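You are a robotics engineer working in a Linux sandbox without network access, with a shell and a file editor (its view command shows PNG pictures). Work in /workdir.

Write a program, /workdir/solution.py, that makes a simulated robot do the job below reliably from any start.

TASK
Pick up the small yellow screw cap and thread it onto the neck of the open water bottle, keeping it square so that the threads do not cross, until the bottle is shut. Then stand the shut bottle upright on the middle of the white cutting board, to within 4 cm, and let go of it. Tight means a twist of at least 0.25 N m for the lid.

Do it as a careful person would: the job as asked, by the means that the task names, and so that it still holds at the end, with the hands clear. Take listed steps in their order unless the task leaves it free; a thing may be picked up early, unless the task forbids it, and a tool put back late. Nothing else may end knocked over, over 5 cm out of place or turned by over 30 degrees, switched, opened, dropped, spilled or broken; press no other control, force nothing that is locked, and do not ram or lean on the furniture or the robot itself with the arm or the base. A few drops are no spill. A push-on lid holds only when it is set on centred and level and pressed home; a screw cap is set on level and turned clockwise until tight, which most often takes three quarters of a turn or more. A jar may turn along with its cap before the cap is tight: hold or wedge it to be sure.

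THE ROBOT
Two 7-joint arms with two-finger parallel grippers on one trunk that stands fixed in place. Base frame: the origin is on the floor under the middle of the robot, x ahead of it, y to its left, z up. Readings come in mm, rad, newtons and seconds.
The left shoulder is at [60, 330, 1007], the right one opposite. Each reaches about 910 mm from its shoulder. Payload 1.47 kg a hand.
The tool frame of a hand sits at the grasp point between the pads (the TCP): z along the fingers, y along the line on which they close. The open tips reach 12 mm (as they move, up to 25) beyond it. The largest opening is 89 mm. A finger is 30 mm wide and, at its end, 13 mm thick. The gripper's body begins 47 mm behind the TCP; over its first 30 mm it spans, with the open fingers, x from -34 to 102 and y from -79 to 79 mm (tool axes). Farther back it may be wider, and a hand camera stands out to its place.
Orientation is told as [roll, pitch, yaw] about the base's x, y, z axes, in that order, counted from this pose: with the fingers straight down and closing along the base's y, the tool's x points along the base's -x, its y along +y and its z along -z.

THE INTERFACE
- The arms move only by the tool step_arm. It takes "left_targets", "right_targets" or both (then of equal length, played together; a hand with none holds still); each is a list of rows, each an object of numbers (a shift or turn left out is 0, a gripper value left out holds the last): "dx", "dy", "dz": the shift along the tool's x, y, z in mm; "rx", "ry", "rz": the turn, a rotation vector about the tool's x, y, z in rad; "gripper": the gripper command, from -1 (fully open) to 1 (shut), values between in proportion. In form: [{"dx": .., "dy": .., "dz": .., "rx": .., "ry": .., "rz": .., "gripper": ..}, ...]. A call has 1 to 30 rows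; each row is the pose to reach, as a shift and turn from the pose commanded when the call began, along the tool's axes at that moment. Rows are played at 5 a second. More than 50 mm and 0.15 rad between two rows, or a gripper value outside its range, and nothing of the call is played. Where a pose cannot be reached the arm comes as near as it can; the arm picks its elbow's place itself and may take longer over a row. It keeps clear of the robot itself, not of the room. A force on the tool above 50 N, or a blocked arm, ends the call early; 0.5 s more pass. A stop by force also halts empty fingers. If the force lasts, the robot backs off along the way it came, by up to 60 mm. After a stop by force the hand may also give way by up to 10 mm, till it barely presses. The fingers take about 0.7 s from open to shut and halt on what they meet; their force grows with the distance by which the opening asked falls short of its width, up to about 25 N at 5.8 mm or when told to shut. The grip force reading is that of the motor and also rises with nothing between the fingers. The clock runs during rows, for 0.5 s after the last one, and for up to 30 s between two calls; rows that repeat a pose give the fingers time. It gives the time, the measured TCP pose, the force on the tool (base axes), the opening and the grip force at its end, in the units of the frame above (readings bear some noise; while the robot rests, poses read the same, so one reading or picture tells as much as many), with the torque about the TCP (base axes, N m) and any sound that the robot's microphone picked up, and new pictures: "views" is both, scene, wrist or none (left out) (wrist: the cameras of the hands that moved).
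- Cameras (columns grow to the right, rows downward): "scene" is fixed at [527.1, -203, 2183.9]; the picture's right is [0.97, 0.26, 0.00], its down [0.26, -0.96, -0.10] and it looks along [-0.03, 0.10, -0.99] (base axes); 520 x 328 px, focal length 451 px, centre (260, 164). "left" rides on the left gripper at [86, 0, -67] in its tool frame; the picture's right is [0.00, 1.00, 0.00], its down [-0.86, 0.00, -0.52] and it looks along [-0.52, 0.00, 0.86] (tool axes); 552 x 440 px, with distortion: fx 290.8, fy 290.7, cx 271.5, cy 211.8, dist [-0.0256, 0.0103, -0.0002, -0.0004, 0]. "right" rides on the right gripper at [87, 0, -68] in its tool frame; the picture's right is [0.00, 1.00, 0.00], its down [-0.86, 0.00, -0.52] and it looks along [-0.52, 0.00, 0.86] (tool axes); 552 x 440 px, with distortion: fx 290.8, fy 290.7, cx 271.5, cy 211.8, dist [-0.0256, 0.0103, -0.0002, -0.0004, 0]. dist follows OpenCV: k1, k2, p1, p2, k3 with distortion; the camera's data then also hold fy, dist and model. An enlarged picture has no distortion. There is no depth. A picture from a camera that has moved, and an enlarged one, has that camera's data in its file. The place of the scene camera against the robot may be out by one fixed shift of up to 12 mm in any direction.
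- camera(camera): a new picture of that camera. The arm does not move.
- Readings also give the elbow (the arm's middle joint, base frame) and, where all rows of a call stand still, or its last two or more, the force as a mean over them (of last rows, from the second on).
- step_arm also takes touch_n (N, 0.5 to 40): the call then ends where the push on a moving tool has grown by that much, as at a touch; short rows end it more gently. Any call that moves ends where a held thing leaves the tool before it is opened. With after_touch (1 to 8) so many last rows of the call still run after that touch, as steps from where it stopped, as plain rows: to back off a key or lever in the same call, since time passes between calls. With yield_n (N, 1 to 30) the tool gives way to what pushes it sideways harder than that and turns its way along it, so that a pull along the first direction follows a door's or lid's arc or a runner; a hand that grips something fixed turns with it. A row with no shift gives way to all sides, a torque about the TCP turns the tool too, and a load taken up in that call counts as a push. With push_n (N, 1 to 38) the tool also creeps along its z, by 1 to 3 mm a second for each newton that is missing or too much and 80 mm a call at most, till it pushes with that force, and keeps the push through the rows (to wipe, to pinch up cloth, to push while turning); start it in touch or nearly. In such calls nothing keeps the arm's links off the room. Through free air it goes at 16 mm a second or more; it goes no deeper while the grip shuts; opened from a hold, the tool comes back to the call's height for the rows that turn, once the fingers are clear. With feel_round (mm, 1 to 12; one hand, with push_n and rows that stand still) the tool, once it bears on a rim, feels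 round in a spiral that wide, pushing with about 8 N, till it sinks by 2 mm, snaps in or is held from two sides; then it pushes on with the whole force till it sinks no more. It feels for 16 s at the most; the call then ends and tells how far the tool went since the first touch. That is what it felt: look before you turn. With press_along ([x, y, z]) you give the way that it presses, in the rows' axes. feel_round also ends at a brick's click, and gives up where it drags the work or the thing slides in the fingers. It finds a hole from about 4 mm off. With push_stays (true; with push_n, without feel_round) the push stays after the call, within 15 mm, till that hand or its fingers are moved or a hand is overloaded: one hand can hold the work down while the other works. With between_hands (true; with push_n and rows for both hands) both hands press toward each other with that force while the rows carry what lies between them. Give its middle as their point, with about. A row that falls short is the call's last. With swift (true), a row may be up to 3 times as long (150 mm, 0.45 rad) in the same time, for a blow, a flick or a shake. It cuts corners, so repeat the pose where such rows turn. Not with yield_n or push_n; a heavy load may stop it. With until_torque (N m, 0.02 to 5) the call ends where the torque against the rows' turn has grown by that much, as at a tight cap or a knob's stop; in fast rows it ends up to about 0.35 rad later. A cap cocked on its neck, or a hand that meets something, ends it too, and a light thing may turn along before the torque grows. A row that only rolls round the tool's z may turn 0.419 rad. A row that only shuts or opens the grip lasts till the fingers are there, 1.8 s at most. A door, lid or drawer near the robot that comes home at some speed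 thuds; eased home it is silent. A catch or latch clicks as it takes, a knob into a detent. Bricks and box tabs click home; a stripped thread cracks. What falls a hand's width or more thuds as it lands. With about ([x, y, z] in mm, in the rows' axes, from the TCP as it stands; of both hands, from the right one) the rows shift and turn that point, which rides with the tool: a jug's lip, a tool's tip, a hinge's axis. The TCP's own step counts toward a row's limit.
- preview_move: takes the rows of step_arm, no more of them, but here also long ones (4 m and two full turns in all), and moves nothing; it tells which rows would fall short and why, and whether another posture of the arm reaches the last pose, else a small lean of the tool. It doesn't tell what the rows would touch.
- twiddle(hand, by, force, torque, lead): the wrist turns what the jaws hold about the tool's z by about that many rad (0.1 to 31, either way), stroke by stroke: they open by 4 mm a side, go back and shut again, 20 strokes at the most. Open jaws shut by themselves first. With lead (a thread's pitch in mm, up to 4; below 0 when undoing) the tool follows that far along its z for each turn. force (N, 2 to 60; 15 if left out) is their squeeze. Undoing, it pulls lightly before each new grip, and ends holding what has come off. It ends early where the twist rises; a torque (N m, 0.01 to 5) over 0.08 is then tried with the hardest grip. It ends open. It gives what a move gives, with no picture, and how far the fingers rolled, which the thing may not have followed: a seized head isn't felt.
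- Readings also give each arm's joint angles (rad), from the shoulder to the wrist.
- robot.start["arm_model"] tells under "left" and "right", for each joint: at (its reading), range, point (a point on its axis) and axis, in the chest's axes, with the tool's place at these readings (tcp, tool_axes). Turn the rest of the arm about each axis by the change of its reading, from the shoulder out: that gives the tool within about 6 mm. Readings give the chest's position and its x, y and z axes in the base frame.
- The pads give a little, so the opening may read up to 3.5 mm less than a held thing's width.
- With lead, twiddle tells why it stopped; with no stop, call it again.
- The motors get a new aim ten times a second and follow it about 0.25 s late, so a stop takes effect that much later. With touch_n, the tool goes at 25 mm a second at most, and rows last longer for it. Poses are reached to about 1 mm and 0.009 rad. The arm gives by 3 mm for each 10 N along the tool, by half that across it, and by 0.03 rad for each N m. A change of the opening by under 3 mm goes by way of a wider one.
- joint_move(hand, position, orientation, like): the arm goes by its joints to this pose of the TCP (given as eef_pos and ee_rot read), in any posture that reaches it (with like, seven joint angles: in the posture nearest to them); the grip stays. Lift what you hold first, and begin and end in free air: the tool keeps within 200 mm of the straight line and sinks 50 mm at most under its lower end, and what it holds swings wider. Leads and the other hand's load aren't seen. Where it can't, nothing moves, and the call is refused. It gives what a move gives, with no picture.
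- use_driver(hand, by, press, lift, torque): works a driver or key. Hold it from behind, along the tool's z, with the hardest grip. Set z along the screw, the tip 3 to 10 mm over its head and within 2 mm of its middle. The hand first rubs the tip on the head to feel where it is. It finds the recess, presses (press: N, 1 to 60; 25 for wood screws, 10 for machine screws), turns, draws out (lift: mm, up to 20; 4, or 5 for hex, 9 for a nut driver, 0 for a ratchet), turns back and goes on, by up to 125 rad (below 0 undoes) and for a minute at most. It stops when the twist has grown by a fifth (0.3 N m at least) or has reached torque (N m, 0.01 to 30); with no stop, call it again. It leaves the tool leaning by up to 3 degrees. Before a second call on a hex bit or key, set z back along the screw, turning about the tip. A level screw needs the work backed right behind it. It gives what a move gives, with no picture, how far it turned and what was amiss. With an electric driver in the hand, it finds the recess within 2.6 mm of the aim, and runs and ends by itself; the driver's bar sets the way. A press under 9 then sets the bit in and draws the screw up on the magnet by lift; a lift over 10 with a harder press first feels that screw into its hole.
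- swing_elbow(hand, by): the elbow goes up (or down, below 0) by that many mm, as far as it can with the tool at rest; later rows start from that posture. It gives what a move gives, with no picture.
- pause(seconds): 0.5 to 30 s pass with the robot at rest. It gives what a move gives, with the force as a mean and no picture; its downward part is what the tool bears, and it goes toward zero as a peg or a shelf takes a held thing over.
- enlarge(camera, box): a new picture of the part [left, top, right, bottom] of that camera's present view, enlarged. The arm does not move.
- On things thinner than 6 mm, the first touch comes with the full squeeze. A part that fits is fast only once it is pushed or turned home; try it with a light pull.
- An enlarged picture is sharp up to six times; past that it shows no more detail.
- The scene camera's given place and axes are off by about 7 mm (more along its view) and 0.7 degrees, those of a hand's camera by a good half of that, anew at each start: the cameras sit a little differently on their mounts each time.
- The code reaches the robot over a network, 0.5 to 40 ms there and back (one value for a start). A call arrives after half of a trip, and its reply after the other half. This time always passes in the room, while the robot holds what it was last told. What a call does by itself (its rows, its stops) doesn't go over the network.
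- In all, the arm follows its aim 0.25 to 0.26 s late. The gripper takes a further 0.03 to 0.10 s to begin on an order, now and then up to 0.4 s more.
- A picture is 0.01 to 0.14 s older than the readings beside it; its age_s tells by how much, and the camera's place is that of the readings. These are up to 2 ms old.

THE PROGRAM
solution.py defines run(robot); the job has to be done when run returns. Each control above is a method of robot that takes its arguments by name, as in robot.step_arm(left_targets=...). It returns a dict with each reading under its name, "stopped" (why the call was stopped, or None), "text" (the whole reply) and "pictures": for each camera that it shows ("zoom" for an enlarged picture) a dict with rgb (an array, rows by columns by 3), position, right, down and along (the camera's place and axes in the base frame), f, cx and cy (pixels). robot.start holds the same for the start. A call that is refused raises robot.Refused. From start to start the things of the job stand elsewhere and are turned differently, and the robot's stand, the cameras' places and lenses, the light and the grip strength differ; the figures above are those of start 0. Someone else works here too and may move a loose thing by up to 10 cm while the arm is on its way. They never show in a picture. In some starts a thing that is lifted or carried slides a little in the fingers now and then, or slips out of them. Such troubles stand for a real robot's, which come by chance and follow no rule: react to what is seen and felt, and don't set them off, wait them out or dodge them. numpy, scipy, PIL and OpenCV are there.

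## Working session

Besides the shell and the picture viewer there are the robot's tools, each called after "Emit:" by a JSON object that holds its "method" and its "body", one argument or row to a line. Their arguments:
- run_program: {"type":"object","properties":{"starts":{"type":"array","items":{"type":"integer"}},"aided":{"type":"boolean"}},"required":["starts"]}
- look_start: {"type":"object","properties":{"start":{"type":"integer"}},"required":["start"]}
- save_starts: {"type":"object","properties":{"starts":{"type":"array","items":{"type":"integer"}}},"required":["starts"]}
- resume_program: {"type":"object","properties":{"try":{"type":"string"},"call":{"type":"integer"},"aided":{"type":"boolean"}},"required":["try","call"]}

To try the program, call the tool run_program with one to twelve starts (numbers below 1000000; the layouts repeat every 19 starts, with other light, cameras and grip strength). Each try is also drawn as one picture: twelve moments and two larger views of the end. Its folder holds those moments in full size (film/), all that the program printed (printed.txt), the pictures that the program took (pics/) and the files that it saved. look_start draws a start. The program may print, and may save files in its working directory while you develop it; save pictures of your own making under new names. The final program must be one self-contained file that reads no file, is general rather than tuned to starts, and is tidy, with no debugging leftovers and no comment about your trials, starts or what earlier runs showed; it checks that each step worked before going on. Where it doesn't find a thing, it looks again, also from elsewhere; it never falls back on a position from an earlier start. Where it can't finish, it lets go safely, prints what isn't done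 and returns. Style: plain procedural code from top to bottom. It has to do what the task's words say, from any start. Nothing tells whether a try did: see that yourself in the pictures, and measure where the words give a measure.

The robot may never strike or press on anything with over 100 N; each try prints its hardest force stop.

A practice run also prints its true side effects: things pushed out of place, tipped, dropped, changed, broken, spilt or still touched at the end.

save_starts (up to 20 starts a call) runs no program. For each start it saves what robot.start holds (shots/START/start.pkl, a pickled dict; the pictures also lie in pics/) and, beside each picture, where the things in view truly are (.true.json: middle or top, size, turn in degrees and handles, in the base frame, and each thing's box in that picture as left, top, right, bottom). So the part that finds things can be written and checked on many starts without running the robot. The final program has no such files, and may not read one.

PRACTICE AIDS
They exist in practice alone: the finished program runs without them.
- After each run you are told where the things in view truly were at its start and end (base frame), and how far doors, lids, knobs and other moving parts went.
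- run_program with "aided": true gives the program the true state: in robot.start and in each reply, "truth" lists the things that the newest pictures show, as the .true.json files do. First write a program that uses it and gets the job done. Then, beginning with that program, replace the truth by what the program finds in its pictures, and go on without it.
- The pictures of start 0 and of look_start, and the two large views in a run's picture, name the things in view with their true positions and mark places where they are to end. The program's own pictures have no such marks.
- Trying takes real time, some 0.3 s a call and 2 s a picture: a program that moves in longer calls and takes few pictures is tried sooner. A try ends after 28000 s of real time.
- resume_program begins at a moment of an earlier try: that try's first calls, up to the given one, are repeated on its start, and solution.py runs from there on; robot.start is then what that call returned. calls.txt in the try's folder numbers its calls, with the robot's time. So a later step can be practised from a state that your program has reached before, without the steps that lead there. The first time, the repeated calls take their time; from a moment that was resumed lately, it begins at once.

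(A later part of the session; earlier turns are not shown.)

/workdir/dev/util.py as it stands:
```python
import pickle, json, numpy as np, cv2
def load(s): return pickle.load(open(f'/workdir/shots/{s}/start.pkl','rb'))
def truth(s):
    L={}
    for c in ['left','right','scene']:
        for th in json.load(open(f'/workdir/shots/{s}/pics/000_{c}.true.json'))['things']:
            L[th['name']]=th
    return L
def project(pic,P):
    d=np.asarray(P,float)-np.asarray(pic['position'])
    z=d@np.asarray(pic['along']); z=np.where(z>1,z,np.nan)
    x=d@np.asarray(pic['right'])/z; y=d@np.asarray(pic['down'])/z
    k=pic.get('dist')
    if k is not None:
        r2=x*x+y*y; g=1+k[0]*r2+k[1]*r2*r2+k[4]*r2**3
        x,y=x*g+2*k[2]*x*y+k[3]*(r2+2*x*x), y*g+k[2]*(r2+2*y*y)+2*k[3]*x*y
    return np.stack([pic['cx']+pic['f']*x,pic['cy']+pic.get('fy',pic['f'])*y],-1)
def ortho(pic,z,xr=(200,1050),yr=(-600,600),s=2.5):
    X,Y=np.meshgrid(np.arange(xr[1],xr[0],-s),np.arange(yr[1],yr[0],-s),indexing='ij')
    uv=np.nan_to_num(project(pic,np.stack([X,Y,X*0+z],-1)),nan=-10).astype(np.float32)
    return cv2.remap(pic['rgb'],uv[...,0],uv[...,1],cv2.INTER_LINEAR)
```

```bash
cd /workdir/dev; cat >> util.py <<'EOF'
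CAP={0:(650,100),1:(600,150),2:(550,100),3:(600,100),4:(600,150),5:(600,100),6:(600,100),7:(650,200),8:(650,200),9:(600,150),10:(600,150),11:(650,150),12:(600,150),13:(600,100),14:(650,200),15:(550,100),16:(600,150),17:(600,150),18:(600,150)}
EOF
python3 - <<'EOF'
from util import *
np.set_printoptions(precision=2,suppress=True,linewidth=220)
def col(pic,P,r=2):
    uv=project(pic,P)
    if not(np.isfinite(uv).all() and 3<uv[0]<pic['rgb'].shape[1]-3 and 3<uv[1]<pic['rgb'].shape[0]-3): return np.zeros(3,int)
    u,v=uv.round().astype(int); return np.median(pic['rgb'][v-r:v+r+1,u-r:u+r+1].reshape(-1,3),0).astype(int)
def ch(c): return round((c[0]+c[1]-2*c[2])/(c.sum()+30),2)
for s in range(59):
    d=load(s);T=truth(s);c=np.array(CAP[s%19]);B=T['water bottle']['centre']
    p=d['pictures']['right']
    cs=[col(p,[c[0],c[1],755]),col(p,[c[0]-240,c[1]-240,740]),col(p,[c[0]-100,c[1]-130,742]),col(p,np.array(T['board']['top'])+[50,60,0]),col(p,[c[0]-350,c[1]-450,740],4)]
    print(s,B,T['board']['top'],T.get('lid',{}).get('centre',''),' | '.join(f'{x} {ch(x)}' for x in cs))
EOF
```

```text
0 [432.0, -178.0, 846.0] [741.0, -221.0, 751.0] [650.0, 100.0, 748.0] [204 144  52] 0.57 | [162 105  39] 0.56 | [43 36 25] 0.22 | [212 180 149] 0.16 | [140 113  80] 0.26
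1 [365.0, 97.0, 846.0] [674.0, -243.0, 751.0]  [213 165  36] 0.69 | [167 121  49] 0.52 | [36 35 26] 0.15 | [192 182 163] 0.08 | [104  93  74] 0.16
2 [468.0, 145.0, 848.0] [734.0, -250.0, 751.0]  [244 182  41] 0.69 | [192 133  53] 0.54 | [42 37 28] 0.17 | [216 191 167] 0.12 | [0 0 0] 0.0
3 [446.0, -193.0, 846.0] [630.0, -250.0, 752.0] [600.0, 100.0, 748.0] [194 142  27] 0.72 | [166 113  45] 0.53 | [36 31 23] 0.18 | [224 202 181] 0.1 | [121 101  77] 0.21
4 [466.0, 245.0, 848.0] [720.0, -169.0, 751.0]  [205 158  38] 0.67 | [149 107  45] 0.5 | [30 27 21] 0.14 | [174 162 150] 0.07 | [0 0 0] 0.0
5 [498.0, 76.0, 848.0] [689.0, -255.0, 751.0] [600.0, 100.0, 748.0] [209 165  40] 0.66 | [173 129  52] 0.52 | [39 36 29] 0.13 | [189 180 159] 0.09 | [46 44 38] 0.09
6 [542.0, 179.0, 848.0] [539.0, -265.0, 751.0]  [194 149  30] 0.7 | [164 118  48] 0.52 | [38 35 28] 0.13 | [196 186 166] 0.09 | [0 0 0] 0.0
7 [501.0, 118.0, 848.0] [701.0, -168.0, 751.0]  [192 144  44] 0.6 | [155 109  45] 0.51 | [36 33 27] 0.12 | [172 159 141] 0.1 | [120 104  84] 0.17
8 [576.0, 149.0, 848.0] [672.0, -171.0, 751.0]  [89 81 66] 0.14 | [157 106  41] 0.54 | [35 30 22] 0.18 | [181 162 140] 0.12 | [123 104  79] 0.21
9 [426.0, -59.0, 846.0] [630.0, -200.0, 752.0]  [160 122  27] 0.67 | [121  85  30] 0.55 | [72 66 51] 0.16 | [156 147 126] 0.11 | [88 78 61] 0.17
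10 [501.0, 115.0, 848.0] [559.0, -225.0, 751.0] [600.0, 150.0, 748.0] [197 150  34] 0.68 | [164 117  47] 0.52 | [40 37 28] 0.16 | [205 192 169] 0.1 | [123 110  85] 0.18
11 [481.0, 163.0, 848.0] [506.0, -214.0, 751.0]  [209 156  42] 0.64 | [195 181 158] 0.11 | [30 27 20] 0.16 | [181 167 146] 0.11 | [61 55 41] 0.18
12 [509.0, 244.0, 848.0] [630.0, -200.0, 752.0]  [214 161  38] 0.67 | [161 114  46] 0.52 | [31 29 21] 0.16 | [183 170 149] 0.1 | [0 0 0] 0.0
13 [406.0, -221.0, 846.0] [630.0, -250.0, 752.0] [600.0, 100.0, 748.0] [193 132  35] 0.65 | [151  96  39] 0.53 | [34 26 20] 0.18 | [180 151 136] 0.12 | [83 66 53] 0.19
14 [479.0, 107.0, 848.0] [691.0, -157.0, 751.0]  [233 193  68] 0.55 | [171 132  56] 0.49 | [40 41 33] 0.1 | [213 212 196] 0.05 | [33 33 26] 0.11
15 [444.0, 114.0, 848.0] [612.0, -278.0, 751.0]  [224 166  27] 0.75 | [168 118  47] 0.53 | [36 31 23] 0.18 | [208 190 163] 0.12 | [0 0 0] 0.0
16 [440.0, 260.0, 848.0] [647.0, -211.0, 751.0] [600.0, 150.0, 748.0] [220 170  41] 0.67 | [170 121  51] 0.51 | [39 34 26] 0.16 | [208 192 170] 0.1 | [0 0 0] 0.0
17 [502.0, 221.0, 848.0] [705.0, -207.0, 751.0] [600.0, 150.0, 748.0] [196 151  44] 0.62 | [150 106  42] 0.52 | [33 30 22] 0.17 | [174 161 143] 0.1 | [0 0 0] 0.0
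18 [479.0, 137.0, 848.0] [630.0, -200.0, 752.0] [600.0, 150.0, 748.0] [204 146  37] 0.66 | [171 116  46] 0.54 | [33 28 21] 0.17 | [194 171 152] 0.11 | [0 0 0] 0.0
19 [432.0, -178.0, 846.0] [741.0, -221.0, 751.0]  [187 133  30] 0.68 | [142  93  34] 0.56 | [36 31 22] 0.19 | [197 172 146] 0.14 | [120  98  71] 0.24
20 [365.0, 97.0, 846.0] [674.0, -243.0, 751.0]  [206 148  37] 0.67 | [159 107  42] 0.54 | [39 33 26] 0.16 | [185 163 143] 0.12 | [115  95  74] 0.2
21 [468.0, 145.0, 848.0] [734.0, -250.0, 751.0]  [217 156  25] 0.75 | [157 106  42] 0.53 | [32 28 20] 0.18 | [182 162 141] 0.12 | [0 0 0] 0.0
22 [446.0, -193.0, 846.0] [630.0, -250.0, 752.0] [600.0, 100.0, 748.0] [239 153  26] 0.76 | [175 105  39] 0.58 | [47 35 23] 0.27 | [255 208 169] 0.19 | [0 0 0] 0.0
23 [466.0, 245.0, 848.0] [720.0, -169.0, 751.0] [600.0, 150.0, 748.0] [228 173  36] 0.7 | [176 126  52] 0.52 | [45 39 32] 0.14 | [203 186 165] 0.1 | [0 0 0] 0.0
24 [498.0, 76.0, 848.0] [689.0, -255.0, 751.0]  [210 154  50] 0.59 | [164 112  44] 0.54 | [37 33 24] 0.18 | [203 180 158] 0.12 | [70 61 52] 0.13
25 [542.0, 179.0, 848.0] [539.0, -265.0, 751.0]  [233 178  43] 0.67 | [139  99  42] 0.5 | [38 35 27] 0.15 | [225 211 190] 0.09 | [54 50 42] 0.11
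26 [501.0, 118.0, 848.0] [701.0, -168.0, 751.0]  [219 161  58] 0.56 | [168 115  46] 0.53 | [42 36 28] 0.16 | [204 182 158] 0.12 | [135 112  85] 0.21
27 [576.0, 149.0, 848.0] [672.0, -171.0, 751.0]  [94 84 71] 0.13 | [183 126  49] 0.54 | [40 34 24] 0.2 | [208 181 156] 0.13 | [139 114  88] 0.21
28 [426.0, -59.0, 846.0] [630.0, -200.0, 752.0]  [202 152  24] 0.75 | [155 110  44] 0.52 | [89 84 72] 0.11 | [207 194 174] 0.09 | [0 0 0] 0.0
29 [501.0, 115.0, 848.0] [559.0, -225.0, 751.0]  [228 168  41] 0.67 | [184 128  50] 0.54 | [41 36 27] 0.17 | [212 192 166] 0.12 | [147 124  94] 0.21
30 [481.0, 163.0, 848.0] [506.0, -214.0, 751.0]  [204 155  42] 0.64 | [130 110  82] 0.22 | [33 30 22] 0.17 | [183 171 150] 0.1 | [36 33 28] 0.1
31 [509.0, 244.0, 848.0] [630.0, -200.0, 752.0] [600.0, 150.0, 748.0] [198 144  32] 0.69 | [154 104  40] 0.54 | [37 31 23] 0.18 | [178 159 135] 0.13 | [0 0 0] 0.0
32 [406.0, -221.0, 846.0] [630.0, -250.0, 752.0] [600.0, 100.0, 748.0] [173 125  17] 0.77 | [136  93  34] 0.55 | [29 26 17] 0.21 | [193 178 149] 0.13 | [0 0 0] 0.0
33 [479.0, 107.0, 848.0] [691.0, -157.0, 751.0]  [170 121  34] 0.63 | [146  95  36] 0.55 | [36 30 22] 0.19 | [182 158 135] 0.14 | [84 71 54] 0.2
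34 [444.0, 114.0, 848.0] [612.0, -278.0, 751.0] [550.0, 100.0, 748.0] [228 169  30] 0.74 | [177 124  50] 0.53 | [37 32 24] 0.17 | [213 191 172] 0.1 | [0 0 0] 0.0
35 [440.0, 260.0, 848.0] [647.0, -211.0, 751.0]  [254 194  53] 0.64 | [199 141  55] 0.54 | [43 38 28] 0.18 | [230 208 177] 0.13 | [56 50 41] 0.14
36 [502.0, 221.0, 848.0] [705.0, -207.0, 751.0]  [232 186  47] 0.65 | [185 138  58] 0.5 | [44 42 35] 0.11 | [221 212 196] 0.06 | [0 0 0] 0.0
37 [479.0, 137.0, 848.0] [630.0, -200.0, 752.0]  [190 140  27] 0.71 | [140  97  36] 0.54 | [29 26 17] 0.21 | [170 157 134] 0.12 | [95 82 62] 0.2
38 [432.0, -178.0, 846.0] [741.0, -221.0, 751.0]  [176 135  28] 0.69 | [158 112  43] 0.54 | [39 35 27] 0.15 | [208 195 168] 0.11 | [138 121  91] 0.2
39 [365.0, 97.0, 846.0] [674.0, -243.0, 751.0]  [185 134  25] 0.72 | [140  95  36] 0.54 | [29 25 17] 0.2 | [163 145 124] 0.13 | [106  89  67] 0.21
40 [468.0, 145.0, 848.0] [734.0, -250.0, 751.0]  [194 145  22] 0.75 | [151 107  40] 0.54 | [28 24 17] 0.18 | [161 150 127] 0.12 | [0 0 0] 0.0
41 [446.0, -193.0, 846.0] [630.0, -250.0, 752.0]  [184 133  26] 0.71 | [138  96  37] 0.53 | [31 28 18] 0.21 | [196 180 154] 0.12 | [0 0 0] 0.0
42 [466.0, 245.0, 848.0] [720.0, -169.0, 751.0]  [210 157  28] 0.73 | [162 115  45] 0.53 | [31 28 19] 0.19 | [194 178 154] 0.12 | [0 0 0] 0.0
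43 [498.0, 76.0, 848.0] [689.0, -255.0, 751.0] [600.0, 100.0, 748.0] [155 125  36] 0.6 | [149 107  43] 0.52 | [33 32 25] 0.12 | [172 164 145] 0.09 | [40 38 31] 0.12
44 [542.0, 179.0, 848.0] [539.0, -265.0, 751.0]  [197 159  51] 0.58 | [130  95  42] 0.47 | [29 29 23] 0.11 | [177 174 162] 0.05 | [0 0 0] 0.0
45 [501.0, 118.0, 848.0] [701.0, -168.0, 751.0]  [185 142  34] 0.66 | [147 106  43] 0.51 | [32 30 24] 0.12 | [171 162 146] 0.08 | [113 101  80] 0.17
46 [576.0, 149.0, 848.0] [672.0, -171.0, 751.0]  [114 105  88] 0.13 | [149 101  38] 0.55 | [36 31 22] 0.19 | [178 161 136] 0.13 | [121 102  77] 0.21
47 [426.0, -59.0, 846.0] [630.0, -200.0, 752.0] [600.0, 150.0, 748.0] [142  98  12] 0.77 | [113  73  26] 0.55 | [67 58 45] 0.18 | [156 138 118] 0.13 | [0 0 0] 0.0
48 [501.0, 115.0, 848.0] [559.0, -225.0, 751.0] [600.0, 150.0, 748.0] [234 177  49] 0.64 | [185 133  52] 0.54 | [42 39 29] 0.16 | [231 214 186] 0.11 | [145 128  98] 0.19
49 [481.0, 163.0, 848.0] [506.0, -214.0, 751.0]  [202 146  34] 0.68 | [190 171 144] 0.14 | [31 27 18] 0.21 | [181 161 135] 0.14 | [41 36 26] 0.19
50 [509.0, 244.0, 848.0] [630.0, -200.0, 752.0]  [204 151  29] 0.72 | [162 113  47] 0.51 | [35 31 23] 0.17 | [197 181 159] 0.11 | [0 0 0] 0.0
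51 [406.0, -221.0, 846.0] [630.0, -250.0, 752.0] [600.0, 100.0, 748.0] [0 0 0] 0.0 | [138  96  36] 0.54 | [24 22 14] 0.2 | [179 164 144] 0.11 | [0 0 0] 0.0
52 [479.0, 107.0, 848.0] [691.0, -157.0, 751.0]  [161 118  27] 0.67 | [138  94  37] 0.53 | [30 26 19] 0.17 | [159 143 124] 0.12 | [99 83 64] 0.2
53 [444.0, 114.0, 848.0] [612.0, -278.0, 751.0] [550.0, 100.0, 748.0] [239 185  48] 0.65 | [193 141  58] 0.52 | [38 35 27] 0.15 | [205 191 171] 0.09 | [0 0 0] 0.0
54 [440.0, 260.0, 848.0] [647.0, -211.0, 751.0] [600.0, 150.0, 748.0] [135 106  30] 0.6 | [164 120  51] 0.5 | [38 35 29] 0.11 | [184 177 161] 0.07 | [0 0 0] 0.0
55 [502.0, 221.0, 848.0] [705.0, -207.0, 751.0]  [208 160  39] 0.66 | [157 113  45] 0.52 | [32 30 21] 0.18 | [188 177 155] 0.1 | [0 0 0] 0.0
56 [479.0, 137.0, 848.0] [630.0, -200.0, 752.0]  [180 140  25] 0.72 | [144 104  40] 0.53 | [30 29 20] 0.17 | [162 156 137] 0.09 | [107  96  75] 0.17
57 [432.0, -178.0, 846.0] [741.0, -221.0, 751.0]  [180 135  27] 0.7 | [147 103  42] 0.52 | [33 30 23] 0.15 | [197 183 166] 0.08 | [123 107  85] 0.17
58 [365.0, 97.0, 846.0] [674.0, -243.0, 751.0]  [205 154  34] 0.69 | [162 112  43] 0.54 | [40 36 27] 0.17 | [196 178 154] 0.12 | [86 75 59] 0.17
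```

```bash
cd /workdir; ls; ls dev runs; cat dev/lib.py; cat dev/util.py
```

```text
dev
pics
runs
shots
solution.py
start0
dev:
e1.py
e2.py
e3.py
e4.py
e5.py
e6.py
kin.py
lib.py
mont.py
util.py

runs:
002_start8
003_start17
004_start17
005_start17
006_start17
007_start17
008_start17
009_start0
009_start13
009_start19
009_start22
009_start3
009_start32
009_start38
009_start41
010_start17
import pickle
import numpy as np
import cv2
from scipy.spatial.transform import Rotation as Rot
np.set_printoptions(precision=2, suppress=True, linewidth=200)
R0 = np.diag([-1., 1., -1.])
S = {}
LOG = []
def note(r, tag=''):
    S.update({k: v for k, v in r.items() if k != 'pictures'})
    LOG.append((tag, r))
    return r
def pose(h):
    return np.array(S[h + '_eef_pos'], float), Rot.from_euler('xyz', S[h + '_ee_rot']).as_matrix() @ R0
def down(yaw):
    return Rot.from_euler('z', yaw).as_matrix() @ R0
def side(yaw):
    z = np.array([np.cos(yaw), np.sin(yaw), 0]); x = np.array([0, 0, 1.])
    return np.c_[x, np.cross(z, x), z]
def euler(R):
    import warnings
    with warnings.catch_warnings():
        warnings.simplefilter('ignore')
        return [float(a) for a in Rot.from_matrix(R @ R0).as_euler('xyz')]
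def grip_cmd(w):
    return float(np.clip(1 - 2 * w / 89., -1, 1))
def move(robot, h, p=None, R=None, step=30., turn=0.12, grip=None, hold=1, tag='', **kw):
    p0, Rc = pose(h)
    p = p0 if p is None else np.array(p, float)
    R = Rc if R is None else R
    d = Rc.T @ (p - p0); rv = Rot.from_matrix(Rc.T @ R).as_rotvec()
    n = int(max(1, np.ceil(np.linalg.norm(d) / step), np.ceil(np.linalg.norm(rv) / turn)))
    if n + hold > 30:
        f = 25. / n
        r = move(robot, h, p0 + (p - p0) * f, Rc @ Rot.from_rotvec(rv * f).as_matrix(), step, turn, grip, 0, **{k: v for k, v in kw.items() if k != 'views'})
        if r['stopped']: return r
        return move(robot, h, p, R, step, turn, grip, hold, tag, **kw)
    rows = []
    for i in list(range(1, n + 1)) + [n] * hold:
        row = dict(zip(('dx', 'dy', 'dz', 'rx', 'ry', 'rz'), map(float, np.r_[d, rv] * i / n)))
        if grip is not None: row['gripper'] = grip
        rows.append(row)
    r = note(robot.step_arm(**{h + '_targets': rows}, **kw), tag)
    show(h, tag, r)
    return r
def show(h, tag, r):
    print(tag, 't', r['t'], h, r[h + '_eef_pos'], r[h + '_ee_rot'], 'F', r[h + '_ft_force'], 'T', r[h + '_torque'], 'w', r[h + '_gripper_width'], r[h + '_grip_force'], 'q', r[h + '_joint angles'], 'stop', r['stopped'])
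def snap(robot, cam, tag):
    r = robot.camera(camera=cam); LOG.append((tag, r)); return r
def zoom(robot, cam, box, tag):
    r = robot.enlarge(camera=cam, box=[int(b) for b in box]); LOG.append((tag, r)); return r
def project(pic, P):
    d = np.asarray(P, float) - np.asarray(pic['position'])
    z = d @ np.asarray(pic['along'])
    x = d @ np.asarray(pic['right']) / z; y = d @ np.asarray(pic['down']) / z
    k = pic.get('dist')
    if k is not None:
        r2 = x * x + y * y; g = 1 + k[0] * r2 + k[1] * r2 * r2
        x, y = x * g, y * g
    return np.stack([pic['cx'] + pic['f'] * x, pic['cy'] + pic.get('fy', pic['f']) * y], -1)
def thing(r, name):
    return [t for t in r['truth'] if t['name'] == name][0]
def dump():
    pickle.dump(LOG, open('log.pkl', 'wb'))
def settle(robot, h, p, R, tag='', tol=0.3, **kw):
    r = move(robot, h, p, R, tag=tag, **kw)
    for i in range(3):
        p1, R1 = pose(h)
        if np.linalg.norm(p1 - p) < tol and Rot.from_matrix(R1.T @ R).magnitude() < 0.003: break
        r = move(robot, h, p, R, tag=tag + '+')
    return r
def zoom_at(robot, cam, P, rad, tag):
    pic = camera_now(cam)
    uv = project(pic, P); s = rad * pic['f'] / ((np.array(P) - pic['position']) @ pic['along'])
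    s = max(s, 40)
    return zoom(robot, cam, [max(0, uv[0] - s), max(0, uv[1] - s), min(552, uv[0] + s), min(440, uv[1] + s)], tag)
def camera_now(h):
    p, R = pose(h)
    return dict(position=p + R @ [86.5, 0, -68], right=R @ [0, 1, 0], down=R @ [-0.856, 0, -0.517], along=R @ [-0.517, 0, 0.856], f=290.8, cx=271.5, cy=211.8)
def rows(robot, h, rws, tag='', **kw):
    r = note(robot.step_arm(**{h + '_targets': rws}, **kw), tag)
    print(tag, 't', r['t'], r[h + '_eef_pos'], r[h + '_ee_rot'], 'F', r.get(h + '_mean force', r[h + '_ft_force']), 'T', r[h + '_torque'], 'w', r[h + '_gripper_width'], r[h + '_grip_force'], 'RT', r['right_torque'], 'stop', (r['stopped'] or '')[:90], [l for l in r['text'].split('\n') if 'sound' in l or 'heard' in l])
    return r
def tr(robot):
    r = snap(robot, 'left', 'tr')
    for n in ('lid', 'water bottle'):
        t = [t for t in r['truth'] if t['name'] == n]
        if t: print('    ', n, t[0]['centre'], 'yaw', t[0]['yaw'], 'tilt', t[0]['tilt'], t[0]['foot_top_z'])
import pickle, json, numpy as np, cv2
def load(s): return pickle.load(open(f'/workdir/shots/{s}/start.pkl','rb'))
def truth(s):
    L={}
    for c in ['left','right','scene']:
        for th in json.load(open(f'/workdir/shots/{s}/pics/000_{c}.true.json'))['things']:
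            L[th['name']]=th
    return L
def project(pic,P):
    d=np.asarray(P,float)-np.asarray(pic['position'])
    z=d@np.asarray(pic['along']); z=np.where(z>1,z,np.nan)
    x=d@np.asarray(pic['right'])/z; y=d@np.asarray(pic['down'])/z
    k=pic.get('dist')
    if k is not None:
        r2=x*x+y*y; g=1+k[0]*r2+k[1]*r2*r2+k[4]*r2**3
        x,y=x*g+2*k[2]*x*y+k[3]*(r2+2*x*x), y*g+k[2]*(r2+2*y*y)+2*k[3]*x*y
    return np.stack([pic['cx']+pic['f']*x,pic['cy']+pic.get('fy',pic['f'])*y],-1)
def ortho(pic,z,xr=(200,1050),yr=(-600,600),s=2.5):
    X,Y=np.meshgrid(np.arange(xr[1],xr[0],-s),np.arange(yr[1],yr[0],-s),indexing='ij')
    uv=np.nan_to_num(project(pic,np.stack([X,Y,X*0+z],-1)),nan=-10).astype(np.float32)
    return cv2.remap(pic['rgb'],uv[...,0],uv[...,1],cv2.INTER_LINEAR)
CAP={0:(650,100),1:(600,150),2:(550,100),3:(600,100),4:(600,150),5:(600,100),6:(600,100),7:(650,200),8:(650,200),9:(600,150),10:(600,150),11:(650,150),12:(600,150),13:(600,100),14:(650,200),15:(550,100),16:(600,150),17:(600,150),18:(600,150)}
```

```bash
cd /workdir; cat dev/kin.py; cat dev/mont.py; for f in dev/e*.py; do echo "#### $f"; cat $f; done
```

```text
import pickle, numpy as np
from scipy.spatial.transform import Rotation as Rot
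from scipy.optimize import least_squares
d0=pickle.load(open('/workdir/shots/0/start.pkl','rb'))
CH=np.array([0,0,1007.])
def fk(hand,q,d=d0):
    m=d['arm_model'][hand]
    R=np.eye(3); t=np.zeros(3); pts=[];axs=[]
    for i in range(7):
        p=np.array(m['point'][i]); a=np.array(m['axis'][i]); a=a/np.linalg.norm(a)
        pts.append(R@p+t+CH); axs.append(R@a)
        Ri=Rot.from_rotvec(a*(q[i]-m['at'][i])).as_matrix()
        t=R@(p-Ri@p)+t; R=R@Ri
    return R@np.array(m['tcp'])+t+CH, R@np.array(m['tool_axes']).T, np.array(pts), np.array(axs)
def ik(hand,p,R,q0,w=0.02):
    rng=np.array(d0['arm_model'][hand]['range'])
    def f(q):
        P,RR,_,_=fk(hand,q)
        return np.r_[(P-p)/100,Rot.from_matrix(RR@R.T).as_rotvec()*3,w*(q-q0)]
    r=least_squares(f,np.clip(q0,rng[:,0]+1e-3,rng[:,1]-1e-3),bounds=(rng[:,0],rng[:,1]))
    return r.x,np.linalg.norm(r.fun[:6])
def side(yaw):
    z=np.array([np.cos(yaw),np.sin(yaw),0]);x=np.array([0,0,1.]);return np.c_[x,np.cross(z,x),z]
def down(yaw):
    return Rot.from_euler('z',yaw).as_matrix()@np.diag([-1.,1,-1])
import sys,pickle,numpy as np,cv2
def mont(ims,cols,out,size=(552,440)):
    L=[]
    for tag,im in ims:
        h,w=im.shape[:2]; s=min(size[0]/w,size[1]/h)
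        a=cv2.resize(np.ascontiguousarray(im[:,:,::-1]),(int(w*s),int(h*s)),interpolation=cv2.INTER_AREA if s<1 else cv2.INTER_CUBIC)
        c=np.zeros((size[1],size[0],3),np.uint8); c[:a.shape[0],:a.shape[1]]=a
        cv2.putText(c,str(tag),(5,18),0,0.55,(0,0,255),2); L.append(c)
    while len(L)%cols: L.append(L[0]*0)
    cv2.imwrite(out,np.vstack([np.hstack(L[i:i+cols]) for i in range(0,len(L),cols)]))
if __name__=='__main__':
    import glob
    LOG=pickle.load(open(glob.glob(f'/workdir/runs/{sys.argv[1]}_*')[0]+'/log.pkl','rb'))
    want=sys.argv[3:]
    ims=[(tag+':'+c,p['rgb']) for tag,r in LOG for c,p in r.get('pictures',{}).items() if not want or (tag in want and c!='scene') or tag+':'+c in want]
    mont(ims,int(sys.argv[2]),'/workdir/pics/m.png')
#### dev/e1.py
def run(robot):
    note(robot.start, 'start')
    print(robot.start['truth'])
    try:
        B = np.array(thing(robot.start, 'water bottle')['centre']); C = np.array(thing(robot.start, 'lid')['centre'])
        top = B[2] + 107
        r = note(robot.joint_move(hand='right', position=[B[0], B[1] - 200, 1000], orientation=euler(side(np.pi / 2)), like=[0.3, 0.6, -0.4, 2.0, 1.8, 1.6, -2.7]), 'jm')
        print(r['text'])
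        r = move(robot, 'right', [B[0], B[1] - 200, 920], side(np.pi / 2), views='both', tag='side1')
        print(r['text'])
        r = move(robot, 'right', [B[0], B[1] - 120, 920], side(np.pi / 2), views='wrist', tag='side2')
        uv = project(r['pictures']['right'], [B[0], B[1], top - 15])
        z = zoom(robot, 'right', [uv[0] - 50, uv[1] - 40, uv[0] + 50, uv[1] + 40], 'zside')
        print(z['text'], {k: v for k, v in z['pictures']['zoom'].items() if k != 'rgb'}, z['pictures']['zoom']['rgb'].shape)
        r = move(robot, 'right', [B[0], B[1] - 120, 830], side(np.pi / 2), views='both', tag='side3')
        for k, yaw in enumerate([0, -1.2, 1.2]):
            r = move(robot, 'left', [B[0], B[1], top + 60], down(yaw), views='wrist', tag='top%d' % k)
            uv = project(r['pictures']['left'], [B[0], B[1], top - 8])
            z = zoom(robot, 'left', [uv[0] - 60, uv[1] - 60, uv[0] + 60, uv[1] + 60], 'ztop%d' % k)
        r = move(robot, 'left', [B[0], B[1], top + 60], down(0), views='scene', tag='top')
        for w in (60, 44, 32, 0):
            r = move(robot, 'left', grip=grip_cmd(w), hold=4, views='wrist', tag='w%d' % w)
        r = move(robot, 'left', [B[0], B[1], top + 160], grip=-1)
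        r = move(robot, 'right', [B[0], B[1], 830], side(np.pi / 2), step=15, views='both', tag='side4')
        r = move(robot, 'right', grip=1, hold=5, views='both', tag='shut')
        r = move(robot, 'right', pose('right')[0] + [0, 0, 10], step=5, hold=4, tag='lift')
        r = move(robot, 'right', pose('right')[0] + [0, -80, 0], step=15, hold=4, tag='shift')
        r = move(robot, 'right', pose('right')[0] + [0, 0, -20], step=2, touch_n=3, tag='set')
        print(r['text'])
        r = move(robot, 'left', [C[0], C[1], top + 160])
        r = move(robot, 'left', [C[0], C[1], 860], views='both', tag='cap')
        uv = project(r['pictures']['left'], C)
        z = zoom(robot, 'left', [uv[0] - 50, uv[1] - 50, uv[0] + 50, uv[1] + 50], 'zcap')
        print(r['truth'])
    finally:
        dump()
#### dev/e2.py
def run(robot):
    note(robot.start, 'start')
    try:
        B = np.array(thing(robot.start, 'water bottle')['centre']); C = np.array(thing(robot.start, 'lid')['centre'])
        top = B[2] + 107
        r = note(robot.joint_move(hand='right', position=[B[0], B[1] - 200, 1000], orientation=euler(side(np.pi / 2)), like=[0.3, 0.6, -0.4, 2.0, 1.8, 1.6, -2.7]), 'jm')
        r = move(robot, 'right', [B[0], B[1] - 120, 830], side(np.pi / 2), tag='side3')
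        r = settle(robot, 'right', [B[0], B[1], 830], side(np.pi / 2), step=15, tag='side4')
        r = move(robot, 'right', grip=1, hold=5, tag='shut')
        r = move(robot, 'right', pose('right')[0] + [0, 0, 8], step=5, hold=2, tag='lift')
        r = move(robot, 'right', [450, 0, 838], step=15, hold=2, tag='shift')
        r = move(robot, 'right', pose('right')[0] + [0, 0, -20], step=2, touch_n=3, tag='set')
        r = move(robot, 'right', hold=4, tag='rest', views='wrist')
        B = np.array(thing(r, 'water bottle')['centre']); print(thing(r, 'water bottle'))
        for k, yaw in enumerate([0, 1.57, 3.14, 4.7]):
            r = move(robot, 'left', [B[0], B[1], top + 50], down(yaw), turn=0.14, views='wrist' if k == 0 else 'none', tag='top%d' % k)
            zoom_at(robot, 'left', [B[0], B[1], top - 15], 28, 'ztop%d' % k)
        r = move(robot, 'left', [B[0], B[1], top + 50], down(2), turn=0.14)
        r = move(robot, 'left', [C[0], C[1], top + 50], down(0), turn=0.14, grip=grip_cmd(50))
        r = move(robot, 'left', [C[0], C[1], 830], down(0), tag='cap', views='wrist')
        zoom_at(robot, 'left', C, 28, 'zcap')
        r = settle(robot, 'left', [C[0], C[1], 780], down(0), tag='cap2')
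        r = move(robot, 'left', [C[0], C[1], 750], step=2, touch_n=3, tag='mat')
        z = pose('left')[0][2]
        r = settle(robot, 'left', [C[0], C[1], z + 5], down(0), tag='cap3')
        zoom_at(robot, 'left', C, 28, 'zcap3')
        r = move(robot, 'left', grip=1, hold=4, tag='grip', views='wrist')
        zoom_at(robot, 'left', C, 28, 'zgrip')
        r = move(robot, 'left', [C[0], C[1], top + 60], down(0), tag='up', views='wrist')
        print(thing(r, 'lid'))
        zoom_at(robot, 'left', pose('left')[0] + [0, 0, -18], 28, 'zheld')
        r = settle(robot, 'left', [B[0], B[1], top + 40], down(0), tag='over')
        r = snap(robot, 'left', 'over')
        print(thing(r, 'lid'), thing(r, 'water bottle'))
        zoom_at(robot, 'left', pose('left')[0] + [0, 0, -35], 40, 'zover')
        r = move(robot, 'left', [B[0], B[1], top], step=2, touch_n=3, tag='neck', views='wrist')
        print(thing(r, 'lid'), thing(r, 'water bottle'))
        zoom_at(robot, 'left', pose('left')[0] + [0, 0, -25], 35, 'zneck')
        r = note(robot.twiddle(hand='left', by=12, force=20, torque=0.4, lead=3), 'tw')
        print(r['text'])
        r = snap(robot, 'left', 'done')
        print(thing(r, 'lid'), thing(r, 'water bottle'))
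        zoom_at(robot, 'left', pose('left')[0] + [0, 0, -25], 35, 'zdone')
    finally:
        dump()
#### dev/e3.py
def run(robot):
    note(robot.start, 'start')
    try:
        P = np.array([450.2, 1.0, 990])
        move(robot, 'left', P, down(2.6), turn=0.14)
        move(robot, 'left', P, down(5.2), turn=0.14)
        tr(robot)
        r = rows(robot, 'left', [dict(dz=0.6 * i) for i in range(1, 30)], 'down', touch_n=2)
        tr(robot)
        r = rows(robot, 'left', [dict()] * 8, 'push', push_n=5)
        tr(robot)
        print(r['text'])
        for k in range(40):
            a = 0.4 if k < 10 else 0.08
            r = rows(robot, 'left', [dict(rz=a / 2, dz=a * 1.5 / 6.28)] + [dict(rz=a, dz=a * 3 / 6.28)] * 3, 'turn')
            if k % 4 == 3: tr(robot)
            if abs(r['left_torque'][2]) > 0.9 or r['left_joint angles'][6] < -2.9: break
        tr(robot)
        print(r['text'])
    finally:
        dump()
#### dev/e4.py
def rel(robot, r=None):
    r = r or snap(robot, 'left', 'tr')
    t = [t for t in r['truth'] if t['name'] == 'lid']
    p, R = pose('left')
    if t: print('   t', S['t'], 'in hand', R.T @ (np.array(t[0]['centre']) - p), 'tilt', t[0]['tilt'], 'w', S['left_gripper_width'])
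def run(robot):
    note(robot.start, 'start')
    try:
        p, R = pose('left')
        move(robot, 'left', [600, 150, 767.0], down(0), tag='deep')
        move(robot, 'left', grip=1, hold=4, tag='grip')
        for k in range(5):
            r = note(robot.step_arm(left_targets=[dict(dz=-45)] * 2, views='wrist')); rel(robot, r)
        for k in range(16):
            r = note(robot.step_arm(left_targets=[dict(dy=(-20 if k % 2 else 20) * i) for i in (1, 2, 3, 4, 4)], views='wrist')); rel(robot, r)
        print('wait')
        for k in range(4):
            r = note(robot.pause(seconds=5)); rel(robot)
        print('turn')
        for k in range(4):
            r = note(robot.step_arm(left_targets=[dict(rz=(0.14 if k % 2 else -0.14) * i) for i in range(1, 20)], views='wrist')); rel(robot, r)
    finally:
        dump()
#### dev/e5.py
def rel(robot, r=None):
    r = r or snap(robot, 'left', 'tr')
    t = [t for t in r['truth'] if t['name'] == 'lid']
    p, R = pose('left')
    if t: print('   t', S['t'], 'in hand', R.T @ (np.array(t[0]['centre']) - p), 'tilt', t[0]['tilt'], 'w', S['left_gripper_width'])
    return t
def run(robot):
    note(robot.start, 'start')
    try:
        t = [t for t in robot.start['truth'] if t['name'] == 'lid']
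        if not t: print('no lid'); return
        C = np.array(t[0]['centre']); print(C)
        r = note(robot.step_arm(left_targets=[dict(gripper=grip_cmd(48))]))
        move(robot, 'left', [C[0], C[1], 1060], down(0))
        r = move(robot, 'left', [C[0], C[1], 830], down(0), views='wrist')
        C = np.array(thing(r, 'lid')['centre']); print(C)
        r = move(robot, 'left', [C[0], C[1], 790], down(0), views='wrist')
        C = np.array(thing(r, 'lid')['centre']); print(C)
        move(robot, 'left', [C[0], C[1], 767.5], down(0), step=8)
        move(robot, 'left', grip=1, hold=4, tag='grip')
        r = note(robot.step_arm(left_targets=[dict(dz=-22 * i) for i in range(1, 11)], views='wrist')); rel(robot, r)
        for k in range(14):
            r = note(robot.step_arm(left_targets=[dict(dy=(-20 if k % 2 else 20) * i) for i in (1, 2, 3, 4, 4)] , views='wrist' if k % 3 == 1 else 'none'))
            if k % 3 == 1 or S['left_gripper_width'] < 10: rel(robot)
            if S['left_gripper_width'] < 10: break
    finally:
        dump()
#### dev/e6.py
def lean(yaw, pitch):
    return down(yaw) @ Rot.from_euler('y', pitch).as_matrix()
def run(robot):
    note(robot.start, 'start')
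    try:
        r = snap(robot, 'left', 'a')
        C = np.array(thing(r, 'lid')['centre']); print(thing(r, 'lid'))
        for k, yaw in enumerate([0, 1.2, 2.4, 3.6, 4.8]):
            R = down(yaw)
            r = move(robot, 'left', np.r_[C[:2], 1010] - R[:, 0] * (60 if k % 2 else -20), R, turn=0.14, grip=-1, tag='v')
            zoom_at(robot, 'left', C, 28, 'z%d' % k)
        move(robot, 'left', [470, 330, 1010], down(2.4), turn=0.14, grip=grip_cmd(32))
        for pitch in (0, -15, -22, -28, -35, 0, 40, 55, 62, 68, 75, 82):
            R = lean(0.6, np.radians(pitch))
            move(robot, 'left', [470, 330, 860], R, tag='lean')
            move(robot, 'left', [470, 330, 810], R, touch_n=3, step=5)
            if not S['stopped']: move(robot, 'left', [470, 330, 740], R, touch_n=3, step=2.6, tag='touch%d' % pitch)
            print('   elbow', S['left_elbow'])
            move(robot, 'left', [470, 330, 860], R)
    finally:
        dump()
```

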